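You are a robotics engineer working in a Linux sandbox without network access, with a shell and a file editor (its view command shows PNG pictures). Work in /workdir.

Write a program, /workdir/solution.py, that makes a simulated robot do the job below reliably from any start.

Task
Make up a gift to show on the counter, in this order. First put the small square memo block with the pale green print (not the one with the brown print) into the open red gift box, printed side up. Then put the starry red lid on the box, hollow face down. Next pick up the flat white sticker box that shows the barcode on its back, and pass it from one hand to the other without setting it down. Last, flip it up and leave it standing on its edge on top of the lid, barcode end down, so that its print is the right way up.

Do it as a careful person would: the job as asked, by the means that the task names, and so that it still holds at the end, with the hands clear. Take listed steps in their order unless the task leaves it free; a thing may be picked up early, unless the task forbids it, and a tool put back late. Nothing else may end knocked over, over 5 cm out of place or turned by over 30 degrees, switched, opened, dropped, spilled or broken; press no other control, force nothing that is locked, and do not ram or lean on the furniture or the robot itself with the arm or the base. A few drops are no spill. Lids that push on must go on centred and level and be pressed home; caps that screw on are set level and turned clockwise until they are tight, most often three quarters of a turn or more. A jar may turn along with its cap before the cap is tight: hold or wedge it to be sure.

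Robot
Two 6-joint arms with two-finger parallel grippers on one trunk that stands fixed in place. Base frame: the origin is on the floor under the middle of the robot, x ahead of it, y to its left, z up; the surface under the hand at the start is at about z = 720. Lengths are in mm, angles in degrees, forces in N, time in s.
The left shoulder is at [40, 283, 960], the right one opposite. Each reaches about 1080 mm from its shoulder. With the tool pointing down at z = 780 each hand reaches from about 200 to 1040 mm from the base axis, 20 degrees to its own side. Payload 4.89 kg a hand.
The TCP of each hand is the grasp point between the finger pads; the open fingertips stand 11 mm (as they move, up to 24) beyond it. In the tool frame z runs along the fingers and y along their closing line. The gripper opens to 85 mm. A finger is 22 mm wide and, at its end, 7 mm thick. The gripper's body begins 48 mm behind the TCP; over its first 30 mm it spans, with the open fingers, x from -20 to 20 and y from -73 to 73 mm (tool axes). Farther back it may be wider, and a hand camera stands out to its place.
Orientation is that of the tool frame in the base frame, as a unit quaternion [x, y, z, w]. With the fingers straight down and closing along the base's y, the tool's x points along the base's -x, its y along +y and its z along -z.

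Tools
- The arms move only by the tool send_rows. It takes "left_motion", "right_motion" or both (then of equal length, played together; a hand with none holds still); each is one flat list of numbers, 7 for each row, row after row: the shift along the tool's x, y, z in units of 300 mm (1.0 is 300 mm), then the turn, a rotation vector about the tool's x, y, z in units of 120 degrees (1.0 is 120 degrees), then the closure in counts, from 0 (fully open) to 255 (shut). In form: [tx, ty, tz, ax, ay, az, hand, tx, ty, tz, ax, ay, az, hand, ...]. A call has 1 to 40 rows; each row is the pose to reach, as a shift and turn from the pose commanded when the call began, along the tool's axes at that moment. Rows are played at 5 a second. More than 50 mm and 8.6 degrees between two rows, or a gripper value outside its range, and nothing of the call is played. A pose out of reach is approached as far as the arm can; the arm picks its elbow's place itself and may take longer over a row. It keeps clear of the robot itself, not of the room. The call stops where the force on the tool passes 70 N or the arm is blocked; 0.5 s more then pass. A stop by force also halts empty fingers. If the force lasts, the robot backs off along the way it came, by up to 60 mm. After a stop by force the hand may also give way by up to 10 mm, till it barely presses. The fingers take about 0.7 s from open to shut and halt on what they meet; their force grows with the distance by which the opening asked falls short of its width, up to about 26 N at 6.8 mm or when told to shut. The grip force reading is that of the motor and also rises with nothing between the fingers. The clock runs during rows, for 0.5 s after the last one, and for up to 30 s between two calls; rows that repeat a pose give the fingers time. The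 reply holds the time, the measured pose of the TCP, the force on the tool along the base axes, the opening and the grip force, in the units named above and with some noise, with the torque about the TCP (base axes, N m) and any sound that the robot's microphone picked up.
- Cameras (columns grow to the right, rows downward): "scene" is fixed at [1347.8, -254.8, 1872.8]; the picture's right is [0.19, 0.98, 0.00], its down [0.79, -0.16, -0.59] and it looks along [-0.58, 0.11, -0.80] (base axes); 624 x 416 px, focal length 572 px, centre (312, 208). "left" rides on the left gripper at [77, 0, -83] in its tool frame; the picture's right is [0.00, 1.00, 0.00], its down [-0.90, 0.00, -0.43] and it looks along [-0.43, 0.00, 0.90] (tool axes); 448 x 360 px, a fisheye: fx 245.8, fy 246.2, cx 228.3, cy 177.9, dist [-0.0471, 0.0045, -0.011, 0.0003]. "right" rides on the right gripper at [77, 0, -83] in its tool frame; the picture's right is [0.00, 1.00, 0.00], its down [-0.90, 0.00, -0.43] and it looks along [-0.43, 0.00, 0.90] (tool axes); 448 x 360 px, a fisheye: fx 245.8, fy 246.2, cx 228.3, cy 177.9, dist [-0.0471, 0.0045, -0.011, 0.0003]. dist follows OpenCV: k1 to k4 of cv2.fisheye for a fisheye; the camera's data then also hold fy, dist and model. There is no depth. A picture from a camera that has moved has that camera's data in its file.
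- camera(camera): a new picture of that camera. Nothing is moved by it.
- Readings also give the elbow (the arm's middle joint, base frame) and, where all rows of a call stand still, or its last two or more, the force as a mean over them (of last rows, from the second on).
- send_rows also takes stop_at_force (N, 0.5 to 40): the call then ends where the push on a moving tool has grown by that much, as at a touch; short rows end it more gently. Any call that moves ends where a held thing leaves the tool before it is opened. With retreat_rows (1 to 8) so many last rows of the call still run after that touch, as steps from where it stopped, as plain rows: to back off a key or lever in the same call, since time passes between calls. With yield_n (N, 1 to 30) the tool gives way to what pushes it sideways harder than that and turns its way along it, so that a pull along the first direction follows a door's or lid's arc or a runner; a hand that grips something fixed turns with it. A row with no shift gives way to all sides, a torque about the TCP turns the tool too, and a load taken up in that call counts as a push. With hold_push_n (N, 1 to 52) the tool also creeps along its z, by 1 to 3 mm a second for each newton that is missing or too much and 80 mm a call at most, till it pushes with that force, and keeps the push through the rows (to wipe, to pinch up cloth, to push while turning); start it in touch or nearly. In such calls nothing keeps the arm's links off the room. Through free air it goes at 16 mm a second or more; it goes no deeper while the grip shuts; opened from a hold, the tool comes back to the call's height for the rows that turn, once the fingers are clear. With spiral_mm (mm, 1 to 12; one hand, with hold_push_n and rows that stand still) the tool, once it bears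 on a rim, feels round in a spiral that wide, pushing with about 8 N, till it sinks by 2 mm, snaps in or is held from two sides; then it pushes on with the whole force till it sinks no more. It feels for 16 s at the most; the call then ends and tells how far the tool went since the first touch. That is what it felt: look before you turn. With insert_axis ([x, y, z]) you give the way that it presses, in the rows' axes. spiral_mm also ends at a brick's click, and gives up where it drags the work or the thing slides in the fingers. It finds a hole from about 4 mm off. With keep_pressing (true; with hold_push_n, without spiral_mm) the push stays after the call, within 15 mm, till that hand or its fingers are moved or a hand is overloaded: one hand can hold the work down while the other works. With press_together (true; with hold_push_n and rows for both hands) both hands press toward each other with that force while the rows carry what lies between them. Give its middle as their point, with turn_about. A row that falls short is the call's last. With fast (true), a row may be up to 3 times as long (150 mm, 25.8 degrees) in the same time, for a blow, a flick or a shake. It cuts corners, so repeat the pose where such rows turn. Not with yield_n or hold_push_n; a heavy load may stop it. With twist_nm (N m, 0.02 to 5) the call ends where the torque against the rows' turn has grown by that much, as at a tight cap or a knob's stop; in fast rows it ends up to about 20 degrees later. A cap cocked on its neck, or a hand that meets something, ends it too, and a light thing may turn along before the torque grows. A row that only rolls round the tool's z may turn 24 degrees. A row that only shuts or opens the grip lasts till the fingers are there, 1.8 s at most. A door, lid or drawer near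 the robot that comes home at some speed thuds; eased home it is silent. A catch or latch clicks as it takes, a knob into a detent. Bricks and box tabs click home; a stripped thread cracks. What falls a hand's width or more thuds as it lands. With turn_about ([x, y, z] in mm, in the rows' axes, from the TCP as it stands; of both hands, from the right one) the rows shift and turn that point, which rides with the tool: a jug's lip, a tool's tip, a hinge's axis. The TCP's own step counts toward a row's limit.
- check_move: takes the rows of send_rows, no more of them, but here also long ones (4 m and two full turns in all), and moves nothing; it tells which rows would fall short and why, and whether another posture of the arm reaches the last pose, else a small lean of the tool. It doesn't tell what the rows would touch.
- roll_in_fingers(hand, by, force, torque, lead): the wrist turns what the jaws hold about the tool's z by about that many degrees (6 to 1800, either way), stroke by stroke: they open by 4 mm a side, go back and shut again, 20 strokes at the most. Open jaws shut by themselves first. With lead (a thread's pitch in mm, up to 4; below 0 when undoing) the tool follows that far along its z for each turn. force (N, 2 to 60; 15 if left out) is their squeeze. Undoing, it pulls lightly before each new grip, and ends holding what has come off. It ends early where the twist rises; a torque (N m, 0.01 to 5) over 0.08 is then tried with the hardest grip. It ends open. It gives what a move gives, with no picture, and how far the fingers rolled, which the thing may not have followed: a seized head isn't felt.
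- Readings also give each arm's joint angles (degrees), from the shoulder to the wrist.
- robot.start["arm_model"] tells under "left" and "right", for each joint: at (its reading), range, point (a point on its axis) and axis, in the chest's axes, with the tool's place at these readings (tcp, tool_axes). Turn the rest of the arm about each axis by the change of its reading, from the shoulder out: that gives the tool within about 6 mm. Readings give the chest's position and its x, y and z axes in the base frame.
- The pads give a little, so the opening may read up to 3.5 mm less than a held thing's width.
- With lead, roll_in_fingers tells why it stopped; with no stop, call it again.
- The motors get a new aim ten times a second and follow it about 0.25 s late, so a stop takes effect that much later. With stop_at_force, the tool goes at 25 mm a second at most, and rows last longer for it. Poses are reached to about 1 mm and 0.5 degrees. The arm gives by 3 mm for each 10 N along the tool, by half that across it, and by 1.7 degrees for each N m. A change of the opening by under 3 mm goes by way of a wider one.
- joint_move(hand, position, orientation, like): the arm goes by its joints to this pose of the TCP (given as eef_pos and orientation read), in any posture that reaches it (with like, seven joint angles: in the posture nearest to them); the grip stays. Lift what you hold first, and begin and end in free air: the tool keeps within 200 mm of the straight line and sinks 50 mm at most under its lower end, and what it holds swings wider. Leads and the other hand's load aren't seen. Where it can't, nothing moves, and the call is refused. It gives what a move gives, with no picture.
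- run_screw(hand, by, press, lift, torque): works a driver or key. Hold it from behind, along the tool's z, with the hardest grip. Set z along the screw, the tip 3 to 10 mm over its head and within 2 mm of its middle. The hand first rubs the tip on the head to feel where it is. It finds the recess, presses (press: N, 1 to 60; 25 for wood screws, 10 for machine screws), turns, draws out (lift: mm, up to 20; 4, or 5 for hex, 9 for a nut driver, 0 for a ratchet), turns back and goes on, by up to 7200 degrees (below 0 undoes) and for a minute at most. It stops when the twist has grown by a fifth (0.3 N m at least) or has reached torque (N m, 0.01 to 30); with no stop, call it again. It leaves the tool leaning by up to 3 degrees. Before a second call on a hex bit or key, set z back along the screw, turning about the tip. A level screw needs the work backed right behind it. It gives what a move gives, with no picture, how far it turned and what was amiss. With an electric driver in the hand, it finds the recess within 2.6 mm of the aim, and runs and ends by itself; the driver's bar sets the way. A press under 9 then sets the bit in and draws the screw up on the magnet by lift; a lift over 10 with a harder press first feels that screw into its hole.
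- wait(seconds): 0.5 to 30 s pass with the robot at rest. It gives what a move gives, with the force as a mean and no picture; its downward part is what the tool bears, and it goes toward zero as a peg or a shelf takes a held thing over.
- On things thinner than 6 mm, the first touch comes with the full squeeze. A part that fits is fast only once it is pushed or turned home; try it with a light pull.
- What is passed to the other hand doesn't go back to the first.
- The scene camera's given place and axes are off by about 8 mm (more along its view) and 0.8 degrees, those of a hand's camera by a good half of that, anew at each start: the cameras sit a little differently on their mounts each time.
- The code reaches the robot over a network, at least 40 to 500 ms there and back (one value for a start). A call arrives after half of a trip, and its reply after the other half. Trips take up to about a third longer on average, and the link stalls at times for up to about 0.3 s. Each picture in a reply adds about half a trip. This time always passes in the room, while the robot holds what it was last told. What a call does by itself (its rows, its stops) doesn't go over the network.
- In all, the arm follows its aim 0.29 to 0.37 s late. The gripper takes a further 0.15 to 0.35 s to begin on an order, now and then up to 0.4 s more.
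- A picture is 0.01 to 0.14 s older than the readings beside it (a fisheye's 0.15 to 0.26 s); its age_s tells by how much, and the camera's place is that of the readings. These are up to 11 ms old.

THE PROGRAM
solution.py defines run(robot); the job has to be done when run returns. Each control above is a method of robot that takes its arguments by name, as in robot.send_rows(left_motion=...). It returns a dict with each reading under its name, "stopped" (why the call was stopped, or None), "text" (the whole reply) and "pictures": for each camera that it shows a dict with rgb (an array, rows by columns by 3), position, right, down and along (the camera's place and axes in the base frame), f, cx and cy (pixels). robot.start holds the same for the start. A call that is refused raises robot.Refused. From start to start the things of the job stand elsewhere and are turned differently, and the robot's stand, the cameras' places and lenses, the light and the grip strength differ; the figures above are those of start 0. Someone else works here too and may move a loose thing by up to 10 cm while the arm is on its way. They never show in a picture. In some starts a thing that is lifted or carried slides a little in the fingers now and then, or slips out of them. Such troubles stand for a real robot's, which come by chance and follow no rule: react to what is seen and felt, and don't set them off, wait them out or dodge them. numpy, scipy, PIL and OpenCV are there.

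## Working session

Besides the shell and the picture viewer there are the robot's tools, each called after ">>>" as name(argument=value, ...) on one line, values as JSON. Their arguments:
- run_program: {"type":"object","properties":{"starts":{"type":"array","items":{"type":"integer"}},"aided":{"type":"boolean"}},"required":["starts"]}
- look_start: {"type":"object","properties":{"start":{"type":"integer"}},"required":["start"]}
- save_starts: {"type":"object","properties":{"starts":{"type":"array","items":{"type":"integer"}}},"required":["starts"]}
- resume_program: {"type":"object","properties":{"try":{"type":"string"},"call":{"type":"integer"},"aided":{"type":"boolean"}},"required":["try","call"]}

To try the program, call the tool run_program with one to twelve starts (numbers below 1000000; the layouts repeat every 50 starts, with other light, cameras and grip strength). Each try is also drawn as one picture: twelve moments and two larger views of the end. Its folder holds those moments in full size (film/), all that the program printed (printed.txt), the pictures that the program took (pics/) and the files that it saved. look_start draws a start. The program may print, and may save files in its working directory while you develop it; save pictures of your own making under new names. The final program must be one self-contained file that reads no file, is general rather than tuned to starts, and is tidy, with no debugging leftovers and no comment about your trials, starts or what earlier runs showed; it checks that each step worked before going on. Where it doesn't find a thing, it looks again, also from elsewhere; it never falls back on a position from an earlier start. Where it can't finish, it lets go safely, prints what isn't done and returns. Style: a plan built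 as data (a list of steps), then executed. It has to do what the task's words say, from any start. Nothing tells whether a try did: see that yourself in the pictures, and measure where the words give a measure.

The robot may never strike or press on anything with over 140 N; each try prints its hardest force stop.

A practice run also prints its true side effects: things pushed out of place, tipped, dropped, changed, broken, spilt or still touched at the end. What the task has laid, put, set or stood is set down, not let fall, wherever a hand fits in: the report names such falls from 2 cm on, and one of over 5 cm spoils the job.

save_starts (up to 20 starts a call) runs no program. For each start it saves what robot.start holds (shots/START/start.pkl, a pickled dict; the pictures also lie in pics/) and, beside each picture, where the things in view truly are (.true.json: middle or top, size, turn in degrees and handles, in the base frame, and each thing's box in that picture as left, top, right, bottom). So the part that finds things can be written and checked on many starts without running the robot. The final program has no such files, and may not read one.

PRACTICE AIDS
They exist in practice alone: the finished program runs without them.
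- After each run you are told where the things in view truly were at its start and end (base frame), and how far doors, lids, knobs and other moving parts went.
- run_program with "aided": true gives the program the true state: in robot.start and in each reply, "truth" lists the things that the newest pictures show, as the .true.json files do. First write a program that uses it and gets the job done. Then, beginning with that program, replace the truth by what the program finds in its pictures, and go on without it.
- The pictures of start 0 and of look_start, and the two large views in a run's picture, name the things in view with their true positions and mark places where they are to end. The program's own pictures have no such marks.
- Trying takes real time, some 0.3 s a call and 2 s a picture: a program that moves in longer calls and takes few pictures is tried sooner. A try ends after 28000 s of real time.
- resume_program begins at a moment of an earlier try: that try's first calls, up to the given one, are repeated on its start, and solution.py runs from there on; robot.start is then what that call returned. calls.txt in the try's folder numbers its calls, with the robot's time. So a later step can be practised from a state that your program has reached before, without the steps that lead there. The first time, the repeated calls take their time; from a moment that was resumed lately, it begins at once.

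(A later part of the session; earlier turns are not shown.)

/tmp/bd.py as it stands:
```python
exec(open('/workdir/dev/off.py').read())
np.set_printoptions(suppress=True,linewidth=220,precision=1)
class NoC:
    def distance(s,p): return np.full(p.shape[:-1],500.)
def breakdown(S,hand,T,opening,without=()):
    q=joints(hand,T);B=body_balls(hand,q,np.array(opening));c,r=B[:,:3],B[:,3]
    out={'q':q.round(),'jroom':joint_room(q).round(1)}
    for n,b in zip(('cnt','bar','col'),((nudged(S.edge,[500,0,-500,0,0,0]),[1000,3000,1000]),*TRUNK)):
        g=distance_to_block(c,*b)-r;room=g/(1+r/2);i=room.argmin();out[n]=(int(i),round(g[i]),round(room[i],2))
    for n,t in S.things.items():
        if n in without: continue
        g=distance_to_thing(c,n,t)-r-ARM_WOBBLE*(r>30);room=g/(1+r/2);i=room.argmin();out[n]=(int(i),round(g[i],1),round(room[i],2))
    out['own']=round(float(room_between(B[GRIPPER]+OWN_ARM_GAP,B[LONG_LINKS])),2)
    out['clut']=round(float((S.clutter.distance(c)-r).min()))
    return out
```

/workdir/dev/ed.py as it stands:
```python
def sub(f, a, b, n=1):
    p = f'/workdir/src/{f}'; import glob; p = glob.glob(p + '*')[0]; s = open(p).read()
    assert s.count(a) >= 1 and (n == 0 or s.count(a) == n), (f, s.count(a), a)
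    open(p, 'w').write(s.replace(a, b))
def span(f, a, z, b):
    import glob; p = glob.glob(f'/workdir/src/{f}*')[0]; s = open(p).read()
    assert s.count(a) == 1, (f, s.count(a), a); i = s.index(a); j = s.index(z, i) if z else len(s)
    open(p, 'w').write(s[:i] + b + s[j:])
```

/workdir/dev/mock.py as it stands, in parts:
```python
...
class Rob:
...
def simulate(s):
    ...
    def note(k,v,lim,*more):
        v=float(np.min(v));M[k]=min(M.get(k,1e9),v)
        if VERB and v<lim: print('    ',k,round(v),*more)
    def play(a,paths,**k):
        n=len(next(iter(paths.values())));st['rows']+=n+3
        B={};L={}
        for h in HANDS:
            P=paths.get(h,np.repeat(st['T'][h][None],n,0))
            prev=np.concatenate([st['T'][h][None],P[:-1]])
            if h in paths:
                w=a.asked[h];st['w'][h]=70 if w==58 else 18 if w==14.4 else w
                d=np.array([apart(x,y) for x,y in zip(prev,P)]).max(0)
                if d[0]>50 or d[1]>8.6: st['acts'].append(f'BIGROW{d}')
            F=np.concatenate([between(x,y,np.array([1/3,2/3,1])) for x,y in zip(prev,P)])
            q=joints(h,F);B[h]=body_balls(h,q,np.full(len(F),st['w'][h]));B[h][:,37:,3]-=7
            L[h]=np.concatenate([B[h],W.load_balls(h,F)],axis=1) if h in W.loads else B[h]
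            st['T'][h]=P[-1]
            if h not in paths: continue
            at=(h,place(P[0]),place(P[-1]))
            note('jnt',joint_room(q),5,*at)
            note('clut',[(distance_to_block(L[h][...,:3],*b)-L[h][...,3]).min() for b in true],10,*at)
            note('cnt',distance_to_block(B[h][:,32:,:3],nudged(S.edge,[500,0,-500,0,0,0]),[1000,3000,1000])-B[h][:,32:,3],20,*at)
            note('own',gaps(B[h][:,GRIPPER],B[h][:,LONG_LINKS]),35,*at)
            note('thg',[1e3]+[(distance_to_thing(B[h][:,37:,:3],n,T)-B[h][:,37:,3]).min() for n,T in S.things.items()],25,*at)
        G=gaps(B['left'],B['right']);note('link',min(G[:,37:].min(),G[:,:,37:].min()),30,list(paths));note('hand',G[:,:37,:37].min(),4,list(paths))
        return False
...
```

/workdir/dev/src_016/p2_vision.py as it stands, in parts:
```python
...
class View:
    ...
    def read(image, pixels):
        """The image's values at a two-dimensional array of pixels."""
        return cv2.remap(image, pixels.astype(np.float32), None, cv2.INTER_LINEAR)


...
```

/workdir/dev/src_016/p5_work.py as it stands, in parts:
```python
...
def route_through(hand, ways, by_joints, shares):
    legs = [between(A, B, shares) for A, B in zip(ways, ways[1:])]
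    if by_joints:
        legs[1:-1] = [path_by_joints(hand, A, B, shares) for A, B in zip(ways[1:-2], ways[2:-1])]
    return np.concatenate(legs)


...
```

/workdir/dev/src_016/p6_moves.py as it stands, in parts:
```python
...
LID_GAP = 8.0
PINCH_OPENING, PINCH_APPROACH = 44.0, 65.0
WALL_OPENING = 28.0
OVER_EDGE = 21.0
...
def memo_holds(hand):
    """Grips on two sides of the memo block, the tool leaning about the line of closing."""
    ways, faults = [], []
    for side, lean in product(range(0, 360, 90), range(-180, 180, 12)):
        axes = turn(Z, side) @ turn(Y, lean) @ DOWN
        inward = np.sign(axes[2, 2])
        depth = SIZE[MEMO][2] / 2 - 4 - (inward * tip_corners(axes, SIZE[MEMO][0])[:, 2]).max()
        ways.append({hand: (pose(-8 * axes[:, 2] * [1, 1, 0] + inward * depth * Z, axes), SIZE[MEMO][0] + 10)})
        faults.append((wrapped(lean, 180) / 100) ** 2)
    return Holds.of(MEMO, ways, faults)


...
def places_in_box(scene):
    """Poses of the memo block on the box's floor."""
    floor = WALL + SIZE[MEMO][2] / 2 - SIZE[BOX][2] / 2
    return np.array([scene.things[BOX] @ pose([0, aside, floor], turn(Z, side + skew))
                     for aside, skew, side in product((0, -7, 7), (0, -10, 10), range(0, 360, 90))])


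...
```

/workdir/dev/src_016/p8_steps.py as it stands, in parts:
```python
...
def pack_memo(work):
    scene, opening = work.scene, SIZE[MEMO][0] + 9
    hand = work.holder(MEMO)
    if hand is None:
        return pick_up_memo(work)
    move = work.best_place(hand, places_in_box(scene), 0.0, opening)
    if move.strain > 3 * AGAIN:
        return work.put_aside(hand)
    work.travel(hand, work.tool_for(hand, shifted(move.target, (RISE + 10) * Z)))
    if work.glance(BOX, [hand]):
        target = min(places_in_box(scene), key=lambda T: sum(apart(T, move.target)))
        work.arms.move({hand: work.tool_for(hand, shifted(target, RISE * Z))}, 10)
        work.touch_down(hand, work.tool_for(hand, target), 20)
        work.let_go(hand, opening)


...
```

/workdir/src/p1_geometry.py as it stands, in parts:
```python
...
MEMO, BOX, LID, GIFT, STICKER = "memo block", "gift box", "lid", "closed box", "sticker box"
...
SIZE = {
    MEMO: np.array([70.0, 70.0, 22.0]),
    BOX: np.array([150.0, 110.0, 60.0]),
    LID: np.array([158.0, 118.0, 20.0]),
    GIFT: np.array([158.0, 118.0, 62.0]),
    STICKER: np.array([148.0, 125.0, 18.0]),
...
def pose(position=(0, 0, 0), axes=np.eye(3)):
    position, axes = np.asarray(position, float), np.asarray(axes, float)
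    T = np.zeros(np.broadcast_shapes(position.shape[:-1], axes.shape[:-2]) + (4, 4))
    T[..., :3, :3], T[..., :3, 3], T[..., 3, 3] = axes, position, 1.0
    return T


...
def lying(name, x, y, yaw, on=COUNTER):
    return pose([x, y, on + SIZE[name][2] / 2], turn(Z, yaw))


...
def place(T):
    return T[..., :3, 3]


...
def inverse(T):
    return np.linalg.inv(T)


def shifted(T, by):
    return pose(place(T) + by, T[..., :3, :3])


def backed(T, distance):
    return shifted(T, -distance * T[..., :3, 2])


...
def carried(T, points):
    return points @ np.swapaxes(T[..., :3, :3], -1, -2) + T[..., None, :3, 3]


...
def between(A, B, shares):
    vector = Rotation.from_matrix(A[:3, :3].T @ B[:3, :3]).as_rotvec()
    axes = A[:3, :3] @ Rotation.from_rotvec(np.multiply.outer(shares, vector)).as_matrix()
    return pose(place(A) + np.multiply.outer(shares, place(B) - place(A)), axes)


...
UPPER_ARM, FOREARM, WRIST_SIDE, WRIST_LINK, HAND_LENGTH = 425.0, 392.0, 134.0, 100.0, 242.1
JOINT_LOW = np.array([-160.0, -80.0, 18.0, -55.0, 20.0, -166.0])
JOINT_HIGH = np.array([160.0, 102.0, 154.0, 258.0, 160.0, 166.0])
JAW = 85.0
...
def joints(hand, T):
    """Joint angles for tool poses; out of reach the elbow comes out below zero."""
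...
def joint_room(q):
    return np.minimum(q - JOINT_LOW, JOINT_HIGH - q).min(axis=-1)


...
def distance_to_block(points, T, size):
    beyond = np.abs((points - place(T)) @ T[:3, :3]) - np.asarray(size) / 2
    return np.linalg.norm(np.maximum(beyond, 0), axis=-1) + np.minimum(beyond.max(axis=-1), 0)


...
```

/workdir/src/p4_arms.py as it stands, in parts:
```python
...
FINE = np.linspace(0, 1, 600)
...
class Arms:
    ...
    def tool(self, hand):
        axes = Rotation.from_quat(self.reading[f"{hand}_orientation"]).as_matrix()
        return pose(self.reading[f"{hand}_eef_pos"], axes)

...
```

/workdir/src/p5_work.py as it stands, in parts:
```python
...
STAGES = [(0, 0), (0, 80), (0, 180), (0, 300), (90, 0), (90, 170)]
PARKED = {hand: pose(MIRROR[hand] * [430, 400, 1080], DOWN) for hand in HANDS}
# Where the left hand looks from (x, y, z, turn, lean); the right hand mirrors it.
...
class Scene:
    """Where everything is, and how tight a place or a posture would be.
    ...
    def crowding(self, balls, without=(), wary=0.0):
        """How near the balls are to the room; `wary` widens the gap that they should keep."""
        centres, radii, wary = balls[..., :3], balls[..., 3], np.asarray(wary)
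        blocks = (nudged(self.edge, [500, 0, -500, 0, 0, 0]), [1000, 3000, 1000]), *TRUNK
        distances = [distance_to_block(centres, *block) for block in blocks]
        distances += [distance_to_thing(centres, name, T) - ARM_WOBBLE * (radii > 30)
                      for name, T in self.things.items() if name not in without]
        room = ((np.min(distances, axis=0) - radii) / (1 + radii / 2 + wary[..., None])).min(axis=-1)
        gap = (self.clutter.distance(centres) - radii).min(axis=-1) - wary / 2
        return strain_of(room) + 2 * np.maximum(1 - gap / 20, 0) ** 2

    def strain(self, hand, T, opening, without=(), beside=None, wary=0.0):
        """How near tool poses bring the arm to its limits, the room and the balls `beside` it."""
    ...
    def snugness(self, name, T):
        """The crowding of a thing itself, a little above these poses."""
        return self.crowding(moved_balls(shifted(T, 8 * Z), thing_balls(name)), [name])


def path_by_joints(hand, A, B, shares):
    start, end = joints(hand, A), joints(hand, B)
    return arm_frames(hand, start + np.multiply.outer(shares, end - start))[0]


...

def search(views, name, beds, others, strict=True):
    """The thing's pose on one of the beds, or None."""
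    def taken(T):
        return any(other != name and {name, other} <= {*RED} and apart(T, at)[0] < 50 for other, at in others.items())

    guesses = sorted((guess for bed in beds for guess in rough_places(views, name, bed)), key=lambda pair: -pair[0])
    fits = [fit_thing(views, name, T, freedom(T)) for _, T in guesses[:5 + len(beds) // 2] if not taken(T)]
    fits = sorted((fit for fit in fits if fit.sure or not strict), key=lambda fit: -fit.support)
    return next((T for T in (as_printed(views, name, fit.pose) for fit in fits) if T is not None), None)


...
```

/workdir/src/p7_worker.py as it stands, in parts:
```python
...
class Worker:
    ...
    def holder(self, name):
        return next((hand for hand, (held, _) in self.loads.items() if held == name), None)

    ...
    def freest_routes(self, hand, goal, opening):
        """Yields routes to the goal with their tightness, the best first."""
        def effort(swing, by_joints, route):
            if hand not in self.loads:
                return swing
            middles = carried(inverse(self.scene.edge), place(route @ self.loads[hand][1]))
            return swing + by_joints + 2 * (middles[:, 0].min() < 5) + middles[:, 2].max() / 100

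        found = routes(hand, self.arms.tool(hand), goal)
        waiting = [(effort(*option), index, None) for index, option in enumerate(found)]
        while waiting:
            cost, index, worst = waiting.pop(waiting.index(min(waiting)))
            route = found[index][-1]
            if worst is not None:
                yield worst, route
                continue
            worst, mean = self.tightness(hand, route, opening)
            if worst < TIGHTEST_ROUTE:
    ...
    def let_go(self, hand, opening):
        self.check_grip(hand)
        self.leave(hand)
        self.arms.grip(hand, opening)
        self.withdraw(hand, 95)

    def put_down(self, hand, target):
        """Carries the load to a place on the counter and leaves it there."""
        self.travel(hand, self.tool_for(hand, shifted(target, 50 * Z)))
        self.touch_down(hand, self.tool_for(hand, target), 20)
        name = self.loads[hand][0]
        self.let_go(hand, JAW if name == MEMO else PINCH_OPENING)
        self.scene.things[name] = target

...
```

```bash
cd /workdir && export OMP_NUM_THREADS=1 OPENBLAS_NUM_THREADS=1 && python - <<'E'
exec(open('/workdir/dev/ed.py').read())
sub('p1',"JOINT_LOW = np.array([-160.0, -80.0, 18.0, -55.0, 20.0, -166.0])\nJOINT_HIGH = np.array([160.0, 102.0, 154.0, 258.0, 160.0, 166.0])",
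"JOINT_LOW = np.array([-160.0, -80.0, 14.0, -55.0, 16.0, -172.0])\nJOINT_HIGH = np.array([160.0, 106.0, 156.0, 271.0, 162.0, 172.0])")
E
diff <(cat dev/src_016/p5_work.py) src/p5_work.py | head -90
cat > /tmp/t18.py <<'E'
exec(open('/tmp/bd.py').read())
S=Scene({BOX:lying(BOX,750,50,30)},pose([560,0,720]),NoC())
H=memo_holds('left');P=places_in_box(S);t=H.strain(S,P);sn=S.snugness(MEMO,P)
print(sn)
for k in np.argsort((t+sn),axis=None)[:400:40]:
    i,j=np.unravel_index(k,t.shape);print(t[i,j].round(1),sn[j].round(1),j,H.grips['left'][i][:3,2],place(H.grips['left'][i]),breakdown(S,'left',P[j]@H.grips['left'][i],80.))
E
python /tmp/t18.py
```

```text
7,8c7,11
< ARM_WOBBLE = 14.0
< TRUNK = (pose([45, 0, 770]), [250, 1080, 70]), (pose([0, 0, 700]), [160, 160, 1400])
---
> ARM_WOBBLE = 6.0
> OWN_ARM_GAP = np.array([0.0, 0.0, 0.0, 18.0])
> TRUNK = [(pose([10, 0, 770]), [320, 1080, 70]), (pose([0, 0, 370]), [160, 160, 740]), (pose([-110, 0, 1100]), [70, 70, 600])]
> # How far a route may first draw the tool back and lift it, and likewise at its end.
> STAGES = [(0, 0), (0, 80), (0, 180), (0, 300), (90, 0), (90, 170)]
18,19c21,22
<     """Zero where there is room enough (one or more), NEVER where there is none."""
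<     return np.clip(1 - room, 0, 2) ** 2 + NEVER * (room < 0)
---
>     """Zero where there is room enough (one or more), rising steeply to NEVER where there is none."""
>     return (1 / np.clip(room, 1 / 11, 1) - 1) ** 2 + np.clip(1 - 11 * room, 0, 40)
32,33c35,37
<     def crowding(self, balls, without=()):
<         centres, radii = balls[..., :3], balls[..., 3]
---
>     def crowding(self, balls, without=(), wary=0.0):
>         """How near the balls are to the room; `wary` widens the gap that they should keep."""
>         centres, radii, wary = balls[..., :3], balls[..., 3], np.asarray(wary)
36,37c40
<         wobble = ARM_WOBBLE * (radii > 30)
<         distances += [distance_to_thing(centres, name, T) - wobble
---
>         distances += [distance_to_thing(centres, name, T) - ARM_WOBBLE * (radii > 30)
39,40c42,43
<         room = ((np.min(distances, axis=0) - radii) / (1 + radii / 2)).min(axis=-1)
<         gap = (self.clutter.distance(centres) - radii - wobble / 2).min(axis=-1)
---
>         room = ((np.min(distances, axis=0) - radii) / (1 + radii / 2 + wary[..., None])).min(axis=-1)
>         gap = (self.clutter.distance(centres) - radii).min(axis=-1) - wary / 2
43c46
<     def strain(self, hand, T, opening, without=(), beside=None):
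---
>     def strain(self, hand, T, opening, without=(), beside=None, wary=0.0):
50,51c53,56
<         balls = body_balls(hand, q[able], np.broadcast_to(opening, able.shape)[able])
<         extra = self.crowding(balls, without) + strain_of(room_between(balls[:, GRIPPER], balls[:, LONG_LINKS]))
---
>         opening, wary = (np.broadcast_to(value, able.shape)[able] for value in (opening, wary))
>         balls = body_balls(hand, q[able], opening)
>         extra = strain_of(room_between(balls[:, GRIPPER] + OWN_ARM_GAP, balls[:, LONG_LINKS]))
>         extra += self.crowding(balls, without, wary)
53c58
<             extra += strain_of(room_between(balls, beside))
---
>             extra += strain_of(room_between(balls, beside, wary))
67,71c72,87
< def route_through(hand, ways, by_joints, shares):
<     legs = [between(A, B, shares) for A, B in zip(ways, ways[1:])]
<     if by_joints:
<         legs[1:-1] = [path_by_joints(hand, A, B, shares) for A, B in zip(ways[1:-2], ways[2:-1])]
<     return np.concatenate(legs)
---
> def routes(hand, start, goal):
>     """Finely sampled routes that keep within the joints' ranges, each with the effort it takes."""
>     def stages(T):
>         return [shifted(backed(T, back), up * Z) for back, up in STAGES]
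> 
>     found, shares = [], np.linspace(0, 1, 80)
>     for first, last, via, by_joints in product(stages(start), stages(goal), (0, 1), (0, 1)):
>         ways = [start, first, *[PARKED[hand]] * via, last, goal]
>         legs = [path_by_joints(hand, A, B, shares) if by_joints and 0 < index < len(ways) - 2 else between(A, B, shares)
>                 for index, (A, B) in enumerate(zip(ways, ways[1:]))]
>         route = np.concatenate(legs)
>         q = joints(hand, route)
>         swings = np.abs(np.diff(q, axis=0)).max(axis=1)
>         if swings.max() < 10 and joint_room(q).min() > min(joint_room(q[[0, -1]]).min(), 3) - 1:
>             found.append((swings.sum() / 400, by_joints, route))
>     return found
[0.  0.  0.  0.  0.  0.  0.  0.  0.  0.  0.  0.  0.  0.  0.  0.  0.9 0.9 0.9 0.9 0.9 0.9 0.9 0.9 0.  0.  0.  0.  0.9 0.9 0.9 0.9 0.9 0.9 0.9 0.9]
16.3 0.0 5 [ 0.  0. -1.] [0.  0.  9.3] {'q': array([ 18.,  55.,  69., 124.,  90., -52.]), 'jroom': np.float64(51.2), 'cnt': (0, 9, np.float64(3.11)), 'bar': (37, 87, np.float64(2.49)), 'col': (37, 235, np.float64(6.73)), 'gift box': (16, np.float64(1.4), np.float64(0.2)), 'own': 2.57, 'clut': 426}
16.3 0.9 19 [ 0.  0. -1.] [0.  0.  9.3] {'q': array([ 19.,  56.,  68., 123.,  90., -51.]), 'jroom': np.float64(50.5), 'cnt': (0, 9, np.float64(3.11)), 'bar': (37, 87, np.float64(2.49)), 'col': (37, 236, np.float64(6.73)), 'gift box': (19, np.float64(1.4), np.float64(0.2)), 'own': 2.57, 'clut': 426}
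36.0 0.0 2 [ 0.   0.2 -1. ] [-0.  -1.7 11.3] {'q': array([ 16.,  52.,  80., 140.,  82., -44.]), 'jroom': np.float64(54.4), 'cnt': (2, 10, np.float64(3.33)), 'bar': (37, 87, np.float64(2.49)), 'col': (37, 234, np.float64(6.69)), 'gift box': (17, np.float64(1.0), np.float64(0.14)), 'own': 2.88, 'clut': 426}
36.1 0.0 27 [ 0.4 -0.  -0.9] [-3.3  0.  12.4] {'q': array([ 12.,  50.,  89., 155.,  72., 135.]), 'jroom': np.float64(37.1), 'cnt': (0, 10, np.float64(3.44)), 'bar': (37, 87, np.float64(2.49)), 'col': (37, 233, np.float64(6.65)), 'gift box': (17, np.float64(1.0), np.float64(0.14)), 'own': 3.19, 'clut': 426}
36.1 0.0 26 [ 0.   0.4 -0.9] [-0.  -3.3 12.4] {'q': array([ 12.,  50.,  89., 155.,  72., -45.]), 'jroom': np.float64(55.9), 'cnt': (3, 10, np.float64(3.44)), 'bar': (37, 87, np.float64(2.49)), 'col': (37, 233, np.float64(6.65)), 'gift box': (19, np.float64(1.0), np.float64(0.14)), 'own': 3.19, 'clut': 426}
101.5 0.0 5 [ 0.2 -0.  -1. ] [-1.7  0.  11.3] {'q': array([ 21.,  59.,  58., 110.,  99., -48.]), 'jroom': np.float64(44.4), 'cnt': (0, 10, np.float64(3.33)), 'bar': (37, 87, np.float64(2.49)), 'col': (37, 237, np.float64(6.77)), 'gift box': (16, np.float64(-0.3), np.float64(-0.04)), 'own': 2.22, 'clut': 426}
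101.8 0.0 7 [0.  1.  0.1] [-0.  -8.  -5.6] {'q': array([ 33.,  95.,  50., 245., 143., 172.]), 'jroom': np.float64(-0.1), 'cnt': (34, -69, np.float64(-6.31)), 'bar': (40, 69, np.float64(1.98)), 'col': (40, 179, np.float64(5.12)), 'gift box': (30, np.float64(-17.6), np.float64(-1.76)), 'own': -0.03, 'clut': 426}
101.5 0.9 29 [-0.2  0.  -1. ] [ 1.7  0.  11.3] {'q': array([ 15.,  51.,  80., 138.,  80., 125.]), 'jroom': np.float64(46.6), 'cnt': (0, 10, np.float64(3.33)), 'bar': (37, 87, np.float64(2.49)), 'col': (37, 234, np.float64(6.68)), 'gift box': (16, np.float64(-0.3), np.float64(-0.04)), 'own': 2.93, 'clut': 426}
101.9 0.9 29 [-1.   0.   0.3] [ 7.6 -0.  -8.5] {'q': array([   1.,  102.,   36.,  271.,   27., -141.]), 'jroom': np.float64(-0.4), 'cnt': (34, -94, np.float64(-8.53)), 'bar': (39, 63, np.float64(1.8)), 'col': (38, 224, np.float64(6.39)), 'gift box': (0, np.float64(-4.6), np.float64(-1.54)), 'own': 3.61, 'clut': 426}
103.5 0.0 11 [ 1.  -0.   0.1] [-8.   0.  -5.6] {'q': array([   5.,   88.,   72.,  259.,   45., -174.]), 'jroom': np.float64(-2.0), 'cnt': (34, -69, np.float64(-6.31)), 'bar': (37, 87, np.float64(2.49)), 'col': (37, 231, np.float64(6.6)), 'gift box': (17, np.float64(-12.3), np.float64(-1.76)), 'own': 3.53, 'clut': 426}
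```

```bash
cd /workdir && export OMP_NUM_THREADS=1 OPENBLAS_NUM_THREADS=1 && python - <<'E'
exec(open('/workdir/dev/ed.py').read())
sub('p6',"inward * depth * Z, axes), SIZE[MEMO][0] + 10)})","inward * depth * Z, axes), MEMO_SPAN)})")
sub('p6',"PINCH_OPENING, PINCH_APPROACH = 44.0, 65.0\n","MEMO_SPAN, MEMO_RELEASE = 74.0, 79.0\nPINCH_OPENING, PINCH_APPROACH = 44.0, 65.0\n")
sub('p8',"""    scene, opening = work.scene, SIZE[MEMO][0] + 9
    hand = work.holder(MEMO)
""","""    scene, hand = work.scene, work.holder(MEMO)
""")
sub('p8',"places_in_box(scene), 0.0, opening)","places_in_box(scene), 0.0, MEMO_SPAN)")
sub('p8',"""target), 20)
        work.let_go(hand, opening)""","""target), 20)
        work.let_go(hand, MEMO_RELEASE)""")
# finer sampling for playing
span('p5',"def routes(hand","def search(",'''def route_through(hand, ways, by_joints, shares):
    """Straight at either end; in between, straight or by the joints."""
    legs = list(zip(ways, ways[1:]))
    return np.concatenate([path_by_joints(hand, A, B, shares) if by_joints and 0 < index < len(legs) - 1
                           else between(A, B, shares) for index, (A, B) in enumerate(legs)])


def routes(hand, start, goal):
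    """The routes that keep within the joints' ranges: their swing, corners, kind and samples."""
    def stages(T):
        return [shifted(backed(T, back), up * Z) for back, up in STAGES]

    found = []
    for first, last, via, by_joints in product(stages(start), stages(goal), (0, 1), (0, 1)):
        ways = [start, first, *[PARKED[hand]] * via, last, goal]
        route = route_through(hand, ways, by_joints, np.linspace(0, 1, 80))
        q = joints(hand, route)
        swings = np.abs(np.diff(q, axis=0)).max(axis=1)
        if swings.max() < 10 and joint_room(q).min() > min(joint_room(q[[0, -1]]).min(), 3) - 1:
            found.append((swings.sum(), ways, by_joints, route))
    return found


''')
sub('p7',"""        def effort(swing, by_joints, route):
            if hand not in self.loads:
                return swing
            middles = carried(inverse(self.scene.edge), place(route @ self.loads[hand][1]))
            return swing + by_joints + 2 * (middles[:, 0].min() < 5) + middles[:, 2].max() / 100

        found = routes(hand, self.arms.tool(hand), goal)
        waiting = [(effort(*option), index, None) for index, option in enumerate(found)]
        while waiting:
            cost, index, worst = waiting.pop(waiting.index(min(waiting)))
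            route = found[index][-1]
            if worst is not None:
                yield worst, route
                continue
""","""        def effort(swing, _, by_joints, route):
            if hand not in self.loads:
                return swing / 400
            middles = carried(inverse(self.scene.edge), place(route @ self.loads[hand][1]))
            return swing / 400 + by_joints + 2 * (middles[:, 0].min() < 5) + middles[:, 2].max() / 100

        found = routes(hand, self.arms.tool(hand), goal)
        waiting = [(effort(*option), index, None) for index, option in enumerate(found)]
        while waiting:
            cost, index, worst = waiting.pop(waiting.index(min(waiting)))
            _, ways, by_joints, route = found[index]
            if worst is not None:
                yield worst, route_through(hand, ways, by_joints, FINE)
                continue
""")
E
FROM=1 python dev/mock.py 11 13 16 17 19 0 1 2
```

```text
11 OK e510 t88 cpu21 jnt9 clut25 cnt32 own77 thg82 link26 hand5 | sti-slider:4.4 sti-pinchr:0.5 [router1.3] sti-pass:1.1 sti-pass:1.1
13 OK e558 t96 cpu18 jnt13 clut25 cnt31 own61 thg101 link35 hand5 | sti-slider:3.9 sti-pinchr:0.0 sti-pass:1.1 sti-pass:1.1
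16 OK e510 t94 cpu23 jnt9 clut25 cnt31 own77 thg87 link27 hand5 | sti-slider:4.4 sti-pinchr:0.5 [router1.3] sti-pass:1.1 sti-pass:1.1
17 OK e560 t94 cpu23 jnt9 clut94 cnt31 own70 thg100 link76 hand5 | sti-slider:3.6 sti-pinchr:0.1 sti-pass:1.1 sti-pass:1.1
19 OK e508 t105 cpu24 jnt10 clut25 cnt32 own67 thg101 link33 hand5 | sti-slider:4.7 sti-pinchr:0.8 [router2.0] sti-pass:1.1 sti-pass:1.1
0 OK e558 t99 cpu25 jnt9 clut11 cnt31 own70 thg88 link51 hand5 | sti-slidel:3.6 sti-pinchr:0.1 sti-pass:1.1 sti-pass:1.1
1 OK e560 t96 cpu23 jnt9 clut11 cnt31 own53 thg101 link76 hand5 | sti-slidel:3.6 sti-pinchr:0.1 sti-pass:1.1 sti-pass:1.1
2 OK e610 t98 cpu21 jnt11 clut22 cnt32 own53 thg103 link59 hand12 | sti-slidel:3.4 sti-pinchr:0.0 sti-pass:0.9 sti-pass:0.9
```

```bash
cd /workdir && export OMP_NUM_THREADS=1 OPENBLAS_NUM_THREADS=1 && sed -i "s/for b in true\],10,\*at)/for b in true],20,*at)/" dev/mock.py && V=1 FROM=1 python dev/mock.py 0 11 | cut -c1-330
```

```text
take the sticker box 3.6 slide {'left': (array([ 0.,  0., 28.]), array([ 0.,  0., -1.]), array([ 0.9, -0.5,  0. ]))} [579.  270.1 729. ] 0.033785622476839416
     clut 14 left [639.4 230.1 780.8] [639.4 230.1 757. ]
     clut 11 left [638. 231. 757.] [575.8 272.2 757. ]
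take the sticker box 0.11 pinch {'right': (array([-59., -42.,   0.]), array([0.7, 0.7, 0. ]), array([ 0.7, -0.7, -0. ]))} [579.  270.1 729. ] 0.033785622476839416
pass the sticker box 1.05 pass {'right': (array([-59., -42.,  -0.]), array([ 0.7,  0.7, -0. ]), array([ 0.7, -0.7, -0. ])), 'left': (array([-59.,   0.,   0.]), array([ 1. , -0.3,  0. ]), array([ 0.3,  1. , -0. ]))} [798.   0. 930.] 0.0
pass the sticker box 1.05 pass {'right': (array([-59., -42.,  -0.]), array([ 0.7,  0.7, -0. ]), array([ 0.7, -0.7, -0. ])), 'left': (array([-59.,   0.,   0.]), array([ 1. , -0.3,  0. ]), array([ 0.3,  1. , -0. ]))} [798.   0. 930.] -2.4444795064968663e-15
0 OK e558 t99 cpu23 jnt9 clut11 cnt31 own70 thg88 link51 hand5 | sti-slidel:3.6 sti-pinchr:0.1 sti-pass:1.1 sti-pass:1.1
take the sticker box 4.4 slide {'right': (array([ 0.,  0., 28.]), array([ 0.,  0., -1.]), array([ 0.5, -0.9,  0. ]))} [531.  300.2 729. ] -0.023357632713572093
take the sticker box 0.49 pinch {'right': (array([-59., -42.,   0.]), array([0.7, 0.7, 0. ]), array([ 0.7, -0.7, -0. ]))} [531.  300.2 729. ] -0.023357632713572093
     link 26 ['right']
pass the sticker box 1.05 pass {'right': (array([-59., -42.,  -0.]), array([ 0.7,  0.7, -0. ]), array([ 0.7, -0.7, -0. ])), 'left': (array([-59.,   0.,   0.]), array([ 1. , -0.3,  0. ]), array([ 0.3,  1. , -0. ]))} [750.   0. 930.] 0.0
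pass the sticker box 1.05 pass {'right': (array([-59., -42.,  -0.]), array([ 0.7,  0.7, -0. ]), array([ 0.7, -0.7, -0. ])), 'left': (array([-59.,   0.,   0.]), array([ 1. , -0.3,  0. ]), array([ 0.3,  1. , -0. ]))} [750.   0. 930.] -5.81353709964777e-16
11 OK e510 t88 cpu26 jnt9 clut25 cnt32 own77 thg82 link26 hand5 | sti-slider:4.4 sti-pinchr:0.5 [router1.3] sti-pass:1.1 sti-pass:1.1
```

```bash
cd /workdir && export OMP_NUM_THREADS=1 OPENBLAS_NUM_THREADS=1 && python - <<'E'
s=open('dev/mock.py').read()
s=s.replace("note('link',min(G[:,37:].min(),G[:,:,37:].min()),30,list(paths));","G2=G.copy();G2[:,:37,:37]=1e3;k=np.unravel_index(G2.argmin(),G2.shape);note('link',G2.min(),40,list(paths),[int(i) for i in k],len(G),B['left'][k[0],k[1]],B['right'][k[0],k[2]],place(st['T']['left']),place(st['T']['right']));")
open('dev/mock.py','w').write(s)
E
V=1 FROM=1 python dev/mock.py 11 19 | cut -c1-330
```

```text
take the sticker box 4.4 slide {'right': (array([ 0.,  0., 28.]), array([ 0.,  0., -1.]), array([ 0.5, -0.9,  0. ]))} [531.  300.2 729. ] -0.023357632713572093
     link 34 ['right'] [17, 16, 60] 18 [ 433.   337.5 1121.    12. ] [ 500.8  276.1 1109.1   46. ] [ 430.  400. 1080.] [527.9 306.5 867. ]
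take the sticker box 0.49 pinch {'right': (array([-59., -42.,   0.]), array([0.7, 0.7, 0. ]), array([ 0.7, -0.7, -0. ]))} [531.  300.2 729. ] -0.023357632713572093
     link 26 ['right'] [6, 16, 62] 57 [ 433.   337.5 1121.    12. ] [ 488.1  274.  1122.9   46. ] [ 430.  400. 1080.] [426.  212.3 729. ]
pass the sticker box 1.05 pass {'right': (array([-59., -42.,  -0.]), array([ 0.7,  0.7, -0. ]), array([ 0.7, -0.7, -0. ])), 'left': (array([-59.,   0.,   0.]), array([ 1. , -0.3,  0. ]), array([ 0.3,  1. , -0. ]))} [750.   0. 930.] 0.0
pass the sticker box 1.05 pass {'right': (array([-59., -42.,  -0.]), array([ 0.7,  0.7, -0. ]), array([ 0.7, -0.7, -0. ])), 'left': (array([-59.,   0.,   0.]), array([ 1. , -0.3,  0. ]), array([ 0.3,  1. , -0. ]))} [750.   0. 930.] -5.81353709964777e-16
11 OK e510 t88 cpu25 jnt9 clut25 cnt32 own77 thg82 link26 hand5 | sti-slider:4.4 sti-pinchr:0.5 [router1.3] sti-pass:1.1 sti-pass:1.1
take the sticker box 4.74 slide {'right': (array([ 0.,  0., 28.]), array([ 0.,  0., -1.]), array([ 0.5, -0.9,  0. ]))} [529.  300.1 729. ] 0.0032925462539638364
     link 33 ['right'] [17, 16, 60] 18 [ 433.   337.5 1121.    12. ] [ 498.8  276.  1109.1   46. ] [ 430.  400. 1080.] [525.8 306.4 867. ]
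take the sticker box 0.84 pinch {'right': (array([-59., -42.,   0.]), array([0.7, 0.7, 0. ]), array([ 0.7, -0.7, -0. ]))} [529.  300.1 729. ] 0.0032925462539638364
     link 35 ['right'] [0, 16, 60] 279 [ 433.   337.5 1121.    12. ] [ 500.2  274.3 1110.3   46. ] [ 430.  400. 1080.] [424.  212.1 729. ]
pass the sticker box 1.05 pass {'right': (array([-59., -42.,  -0.]), array([ 0.7,  0.7, -0. ]), array([ 0.7, -0.7, -0. ])), 'left': (array([-59.,   0.,   0.]), array([ 1. , -0.3,  0. ]), array([ 0.3,  1. , -0. ]))} [748.   0. 930.] 0.0
pass the sticker box 1.05 pass {'right': (array([-59., -42.,  -0.]), array([ 0.7,  0.7, -0. ]), array([ 0.7, -0.7, -0. ])), 'left': (array([-59.,   0.,   0.]), array([ 1. , -0.3,  0. ]), array([ 0.3,  1. , -0. ]))} [748.   0. 930.] -2.4444795064968663e-15
19 OK e508 t105 cpu25 jnt10 clut25 cnt32 own67 thg101 link33 hand5 | sti-slider:4.7 sti-pinchr:0.8 [router2.0] sti-pass:1.1 sti-pass:1.1
```

```bash
cd /workdir && export OMP_NUM_THREADS=1 OPENBLAS_NUM_THREADS=1 && python - <<'E'
exec(open('/workdir/dev/ed.py').read())
sub('p5',"[430, 400, 1080]","[420, 470, 1080]")
sub('p5',"2 * np.maximum(1 - gap / 20, 0) ** 2","3 * np.maximum(1 - gap / 24, 0) ** 2")
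E
(python dev/mock.py 0:30 > /tmp/m1.txt 2>&1 &) ; sleep 560; cat /tmp/m1.txt
```

```text
0 OK e558 t235 cpu37 jnt9 clut11 cnt31 own70 thg88 link51 hand5 | mem-putl:0.4 lid-putN:1.1 clo-pressr:0.1 sti-slidel:3.6 sti-pinchr:0.1 sti-pass:1.1 sti-pass:1.1
1 OK e560 t239 cpu36 jnt9 clut11 cnt31 own70 thg77 link73 hand5 | mem-putr:0.7 lid-putN:1.6 clo-pressl:0.1 sti-slidel:3.6 sti-pinchr:0.1 sti-pass:1.1 sti-pass:1.1
2 OK e610 t332 cpu75 jnt9 clut22 cnt32 own65 thg79 link68 hand27 | mem-putl:0.4 gif-nudgel:6.0 lid-shift:4.9 lid-putN:1.1 clo-pressl:0.1 sti-slidel:3.4 sti-pinchr:0.0 sti-pass:0.9 sti-pass:0.9
3 OK e610 t253 cpu68 jnt10 clut10 cnt32 own63 thg76 link68 hand27 | mem-putl:0.7 lid-slider:4.4 lid-putN:1.1 clo-pressl:0.1 sti-slidel:3.4 sti-pinchr:0.0 sti-pass:0.9 sti-pass:0.9
4 OK e560 t217 cpu35 jnt9 clut48 cnt31 own86 thg73 link74 hand5 | mem-putl:0.4 lid-putN:1.1 clo-pressr:0.1 sti-slider:3.6 sti-pinchr:0.1 sti-pass:1.1 sti-pass:1.1
5 OK e610 t218 cpu30 jnt11 clut27 cnt32 own70 thg69 link56 hand27 | mem-putr:0.6 lid-putN:1.1 clo-pressr:0.2 sti-slidel:3.5 sti-pinchr:0.0 sti-pass:0.9 sti-pass:0.9
6 OK e510 t233 cpu42 jnt11 clut15 cnt32 own82 thg41 link48 hand5 | mem-putl:0.4 lid-put:0.7 clo-pressl:0.1 sti-slidel:3.9 sti-pinchr:0.4 [router1.5] sti-pass:1.1 sti-pass:1.1
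7 OK e558 t252 cpu81 jnt9 clut27 cnt31 own74 thg56 link58 hand5 | mem-putr:0.4 gif-nudgel:2.4 lid-putN:1.1 clo-pressr:0.1 sti-slider:3.6 sti-pinchr:0.1 sti-pass:1.1 sti-pass:1.1
8 OK e560 t219 cpu28 jnt7 clut22 cnt31 own85 thg78 link57 hand5 | mem-putr:0.7 lid-put:0.5 clo-pressr:0.1 sti-slidel:3.4 sti-pinchr:0.0 sti-pass:1.1 sti-pass:1.1
9 OK e558 t227 cpu22 jnt9 clut6 cnt33 own70 thg43 link80 hand5 | mem-putr:0.4 lid-putN:1.1 clo-pressr:0.1 sti-slider:3.6 sti-pinchr:0.1 sti-pass:1.1 sti-pass:1.1
10 OK e610 t372 cpu86 jnt11 clut19 cnt17 own70 thg53 link68 hand27 | mem-putl:0.6 lid-slider:10.1 gif-nudgel:6.4 lid-shiftN:5.8 lid-putN:1.1 clo-pressl:0.2 sti-slider:3.5 sti-pinchr:0.0 sti-pass:0.9 sti-pass:0.9
```

```bash
sleep 575; tail -n +12 /tmp/m1.txt
```

```text
11 OK e510 t213 cpu29 jnt10 clut25 cnt32 own77 thg82 link80 hand5 | mem-putr:0.4 lid-put:0.1 clo-pressr:0.1 sti-slider:4.4 sti-pinchr:0.5 [router1.3] sti-pass:1.1 sti-pass:1.1
12 OK e560 t238 cpu26 jnt9 clut26 cnt31 own71 thg79 link74 hand5 | mem-putr:0.7 lid-putN:1.1 clo-pressl:0.2 sti-slider:3.6 sti-pinchr:0.1 sti-pass:1.1 sti-pass:1.1
13 OK e558 t276 cpu53 jnt13 clut6 cnt19 own76 thg62 link70 hand5 | mem-putr:0.7 gif-nudgel:8.5 lid-slider:4.1 lid-putN:1.1 clo-pressr:0.1 sti-slider:3.9 sti-pinchr:0.0 sti-pass:1.1 sti-pass:1.1
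14 OK e610 t274 cpu41 jnt9 clut35 cnt32 own62 thg77 link35 hand27 | mem-slider:7.1 mem-putr:0.7 gif-nudgel:2.8 lid-putN:1.9 clo-pressl:0.1 sti-slider:3.5 sti-pinchr:0.0 sti-pass:0.9 sti-pass:0.9
15 OK e510 t282 cpu45 jnt11 clut29 cnt31 own77 thg88 link80 hand5 | mem-putl:0.4 gif-nudgel:2.4 lid-putN:1.1 clo-pressl:0.1 sti-slider:4.1 sti-pinchr:0.4 [router1.3] sti-pass:1.1 sti-pass:1.1
16 OK e510 t233 cpu28 jnt10 clut6 cnt31 own77 thg79 link56 hand5 | mem-putr:0.4 lid-putN:1.1 clo-pressr:0.1 sti-slider:4.4 sti-pinchr:0.5 [router1.3] sti-pass:1.1 sti-pass:1.1
17 OK e560 t212 cpu25 jnt9 clut66 cnt31 own57 thg64 link80 hand5 | mem-putr:0.7 lid-put:0.6 clo-pressr:0.1 sti-slider:3.6 sti-pinchr:0.1 sti-pass:1.1 sti-pass:1.1
18 OK e610 t247 cpu41 jnt10 clut15 cnt32 own70 thg82 link68 hand27 | mem-putr:0.4 lid-slider:7.6 lid-putN:1.1 clo-pressl:0.1 sti-slidel:3.4 sti-pinchr:0.0 sti-pass:0.9 sti-pass:0.9
19 OK e508 t256 cpu36 jnt7 clut5 cnt19 own67 thg88 link80 hand5 | mem-putr:0.6 lid-putN:2.4 clo-pressl:0.2 sti-slider:4.7 sti-pinchr:0.8 [router2.0] sti-pass:1.1 sti-pass:1.1
20 OK e560 t263 cpu45 jnt9 clut11 cnt32 own76 thg78 link74 hand5 | mem-putr:0.7 gif-nudgel:2.9 lid-putN:1.3 clo-pressl:0.2 sti-slidel:3.6 sti-pinchr:0.1 sti-pass:1.1 sti-pass:1.1
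21 OK e560 t311 cpu58 jnt9 clut11 cnt32 own68 thg77 link71 hand5 | mem-putl:0.7 gif-nudgel:6.4 lid-slider:4.3 lid-putN:1.1 clo-pressr:0.2 sti-slidel:3.6 sti-pinchr:0.1 sti-pass:1.1 sti-pass:1.1
22 OK e560 t256 cpu51 jnt9 clut11 cnt32 own65 thg60 link80 hand5 | mem-putl:0.4 lid-slider:7.6 lid-putN:1.1 clo-pressr:0.1 sti-slidel:3.6 sti-pinchr:0.1 sti-pass:1.1 sti-pass:1.1
23 OK e560 t213 cpu27 jnt11 clut22 cnt32 own63 thg51 link80 hand5 | mem-putl:0.4 lid-put:0.0 clo-pressl:0.1 sti-slidel:3.4 sti-pinchr:0.0 sti-pass:1.1 sti-pass:1.1
24 OK e510 t286 cpu59 jnt9 clut25 cnt32 own68 thg74 link80 hand5 | mem-putr:1.1 lid-shift:4.6 lid-putN:1.3 clo-pressr:0.1 sti-slider:4.4 sti-pinchr:0.5 [router1.3] sti-pass:1.1 sti-pass:1.1
25 OK e510 t222 cpu29 jnt13 clut21 cnt32 own68 thg45 link71 hand5 | mem-putl:0.7 lid-putN:1.1 clo-pressl:0.1 sti-slidel:3.9 sti-pinchr:0.4 [router1.5] sti-pass:1.1 sti-pass:1.1
```

```bash
sleep 420; tail -n +22 /tmp/m1.txt
```

```text
21 OK e560 t311 cpu58 jnt9 clut11 cnt32 own68 thg77 link71 hand5 | mem-putl:0.7 gif-nudgel:6.4 lid-slider:4.3 lid-putN:1.1 clo-pressr:0.2 sti-slidel:3.6 sti-pinchr:0.1 sti-pass:1.1 sti-pass:1.1
22 OK e560 t256 cpu51 jnt9 clut11 cnt32 own65 thg60 link80 hand5 | mem-putl:0.4 lid-slider:7.6 lid-putN:1.1 clo-pressr:0.1 sti-slidel:3.6 sti-pinchr:0.1 sti-pass:1.1 sti-pass:1.1
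23 OK e560 t213 cpu27 jnt11 clut22 cnt32 own63 thg51 link80 hand5 | mem-putl:0.4 lid-put:0.0 clo-pressl:0.1 sti-slidel:3.4 sti-pinchr:0.0 sti-pass:1.1 sti-pass:1.1
24 OK e510 t286 cpu59 jnt9 clut25 cnt32 own68 thg74 link80 hand5 | mem-putr:1.1 lid-shift:4.6 lid-putN:1.3 clo-pressr:0.1 sti-slider:4.4 sti-pinchr:0.5 [router1.3] sti-pass:1.1 sti-pass:1.1
25 OK e510 t222 cpu29 jnt13 clut21 cnt32 own68 thg45 link71 hand5 | mem-putl:0.7 lid-putN:1.1 clo-pressl:0.1 sti-slidel:3.9 sti-pinchr:0.4 [router1.5] sti-pass:1.1 sti-pass:1.1
26 OK e560 t242 cpu28 jnt6 clut17 cnt19 own74 thg87 link76 hand5 | mem-putr:0.4 lid-putN:1.1 clo-pressr:0.1 sti-slider:3.9 sti-pinchr:0.0 sti-pass:1.1 sti-pass:1.1
27 OK e510 t258 cpu61 jnt7 clut6 cnt32 own77 thg56 link43 hand5 | mem-putl:0.4 gif-nudgel:6.1 lid-putN:6.0 clo-pressr:0.1 sti-slidel:4.1 sti-pinchr:0.4 [router1.4] sti-pass:1.1 sti-pass:1.1
28 OK e560 t257 cpu44 jnt5 clut11 cnt19 own67 thg25 link74 hand5 | mem-shiftr:5.3 mem-putr:1.0 lid-putN:5.4 clo-pressr:0.1 sti-slidel:3.6 sti-pinchr:0.1 sti-pass:1.1 sti-pass:1.1
29 OK e610 t224 cpu28 jnt11 clut22 cnt32 own69 thg87 link68 hand26 | mem-slidel:4.6 mem-putl:1.1 lid-put:0.0 clo-pressl:0.1 sti-slidel:3.4 sti-pinchr:0.0 sti-pass:0.9 sti-pass:0.9
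```

```bash
cd /workdir && export OMP_NUM_THREADS=1 OPENBLAS_NUM_THREADS=1 && python - <<'E'
s=open('dev/mock.py').read()
s=s.replace("note('clut',[(distance_to_block(L[h][...,:3],*b)-L[h][...,3]).min() for b in true],20,*at)","D=np.array([distance_to_block(L[h][...,:3],*b)-L[h][...,3] for b in true]);k=np.unravel_index(D.argmin(),D.shape);note('clut',D,15,*at,[int(i) for i in k],L[h][k[1:]],'field',S.clutter.distance(L[h][k[1:]][None,:3])-L[h][k[1:]][3])")
open('dev/mock.py','w').write(s)
E
V=1 python dev/mock.py 16 19 9 28 | cut -c1-250 | grep -v "^pass\|^take the st\|^press"
```

```text
take the memo block 0.37 put {'right': (array([0. , 0. , 9.3]), array([ 0.,  0., -1.]), array([-1.,  0.,  0.]))} [695.4   9.6 733. ] 12.458637177704762
bring the lid to the box 1.05 put {'left': (array([99.6, 10.8, 20.1]), array([-0.2, -0.5, -0.8]), array([-0. ,  0.9, -0.5])), 'right': (array([-101.7,    0. ,    7.7]), array([ 0.4, -0. , -0.9]), array([ 0.9, -0. ,  0.4]))} [695.4   9.6 772. ] 92.458
     clut 6 left [680.4 106.1 788.1] [680.  116.2 788.1] [3, 17, 54] [511.6 338.5 938.1  46. ] field [42.7]
     clut 6 left [680.  116.2 792.4] [680.  116.2 863.1] [3, 0, 54] [511.6 338.5 939.5  46. ] field [42.5]
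16 OK e510 t233 cpu37 jnt10 clut6 cnt31 own77 thg79 link56 hand5 | mem-putr:0.4 lid-putN:1.1 clo-pressr:0.1 sti-slider:4.4 sti-pinchr:0.5 [router1.3] sti-pass:1.1 sti-pass:1.1
take the memo block 0.56 put {'right': (array([0. , 0. , 9.3]), array([ 0.,  0., -1.]), array([-1.,  0.,  0.]))} [827.6  57.  733. ] -120.6067146035901
bring the lid to the box 2.4 put {'left': (array([100.9,   0. ,   7.1]), array([-0.3,  0. , -0.9]), array([-0.9,  0. ,  0.3])), 'right': (array([-99.6,  15.3,  18.4]), array([ 0.2, -0.7, -0.7]), array([ 0. ,  0.7, -0.7]))} [831.2  63.  772. ] 149.393
     cnt 19 right [ 688.4 -504.5  777. ] [ 688.4 -504.5  748.4]
     cnt 19 right [ 688.2 -503.8  748.4] [ 686.7 -498.7  748.4]
     cnt 19 right [ 686.7 -498.7  748.4] [ 686.7 -498.7  748.4]
     clut 14 left [ 656.2 -278.   812.1] [ 662.2 -249.3  812.1] [0, 29, 65] [ 772.9 -381.5  805.    10. ] field [64.1]
     clut 14 right [ 705.  -460.7  823.4] [ 719.9 -429.4  823.4] [0, 29, 65] [ 772.9 -381.5  805.    10. ] field [64.1]
     clut 7 left [ 662.9 -246.1  812.1] [ 668.9 -217.7  812.1] [0, 29, 65] [ 786.7 -343.6  805.    10. ] field [30.6]
     clut 7 right [ 721.5 -425.9  823.4] [ 736.4 -394.3  823.4] [0, 29, 65] [ 786.7 -343.6  805.    10. ] field [30.6]
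     clut 5 left [ 669.6 -214.6  812.1] [ 675.6 -187.   812.1] [0, 19, 65] [ 795.5 -318.9  805.    10. ] field [17.]
     clut 5 right [ 738.  -390.9  823.4] [ 752.4 -359.9  823.4] [0, 19, 65] [ 795.5 -318.9  805.    10. ] field [17.]
     clut 9 left [ 676.3 -184.   812.1] [ 682.4 -156.7  812.1] [0, 0, 65] [ 800.3 -305.3  805.    10. ] field [17.7]
     clut 9 right [ 753.9 -356.4  823.4] [ 768.3 -325.1  823.4] [0, 0, 65] [ 800.3 -305.3  805.    10. ] field [17.7]
19 OK e508 t256 cpu37 jnt7 clut5 cnt19 own67 thg88 link80 hand5 | mem-putr:0.6 lid-putN:2.4 clo-pressl:0.2 sti-slider:4.7 sti-pinchr:0.8 [router2.0] sti-pass:1.1 sti-pass:1.1
take the memo block 0.37 put {'right': (array([0. , 0. , 9.3]), array([ 0.,  0., -1.]), array([-1.,  0.,  0.]))} [630.6  47.  733. ] -67.49318662781909
bring the lid to the box 1.05 put {'left': (array([ 10.8, -79.6,  20.1]), array([-0.5,  0.2, -0.8]), array([ 0.9,  0. , -0.5])), 'right': (array([ 0. , 81.7,  7.7]), array([-0. , -0.4, -0.9]), array([-0. , -0.9,  0.4]))} [630.6  47.  772. ] -167.4931
     clut 6 left [ 697.8  -77.8 1129. ] [700.3  76.7 930. ] [3, 41, 54] [540.4 399.9 909.7  46. ] field [48.]
9 OK e558 t227 cpu23 jnt9 clut6 cnt33 own70 thg43 link80 hand5 | mem-putr:0.4 lid-putN:1.1 clo-pressr:0.1 sti-slider:3.6 sti-pinchr:0.1 sti-pass:1.1 sti-pass:1.1
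take the memo block 5.31 shift {'right': (array([ 0. ,  4.7, 12.7]), array([-0. , -0.6, -0.8]), array([ 0. ,  0.8, -0.6]))} [ 738.3 -192.1  731. ] 121.13622000000989
take the memo block 0.97 put {'right': (array([0. , 0. , 9.3]), array([ 0.,  0., -1.]), array([-1.,  0.,  0.]))} [766.1 -63.9 733. ] 98.99999999999999
bring the lid to the box 5.43 put {'left': (array([-15.3,  79.6,  18.4]), array([ 0.7, -0.2, -0.7]), array([-0.7, -0. , -0.7])), 'right': (array([ -0. , -80.9,   7.1]), array([ 0. ,  0.3, -0.9]), array([0. , 0.9, 0.3]))} [765. -57. 772.] 9.0
     jnt 5 left [ 745.4 -364.8  777. ] [ 745.4 -364.8  748.4]
     cnt 19 left [ 745.4 -364.8  777. ] [ 745.4 -364.8  748.4]
     jnt 5 left [ 744.9 -365.2  748.4] [ 740.5 -368.3  748.4]
     cnt 19 left [ 744.9 -365.2  748.4] [ 740.5 -368.3  748.4]
     thg 25 left [ 744.9 -365.2  748.4] [ 740.5 -368.3  748.4]
     cnt 19 left [ 740.5 -368.3  748.4] [ 740.5 -368.3  748.4]
     thg 25 left [ 740.5 -368.3  748.4] [ 740.5 -368.3  748.4]
     clut 14 left [641.  230.  780.8] [641. 230. 757.] [3, 26, 54] [556.1 392.8 999.1  46. ] field [33.8]
     clut 11 left [639.6 230.9 757. ] [577.8 272.1 757. ] [3, 14, 54] [537.7 402.  999.1  46. ] field [36.5]
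28 OK e560 t257 cpu40 jnt5 clut11 cnt19 own67 thg25 link74 hand5 | mem-shiftr:5.3 mem-putr:1.0 lid-putN:5.4 clo-pressr:0.1 sti-slidel:3.6 sti-pinchr:0.1 sti-pass:1.1 sti-pass:1.1
```

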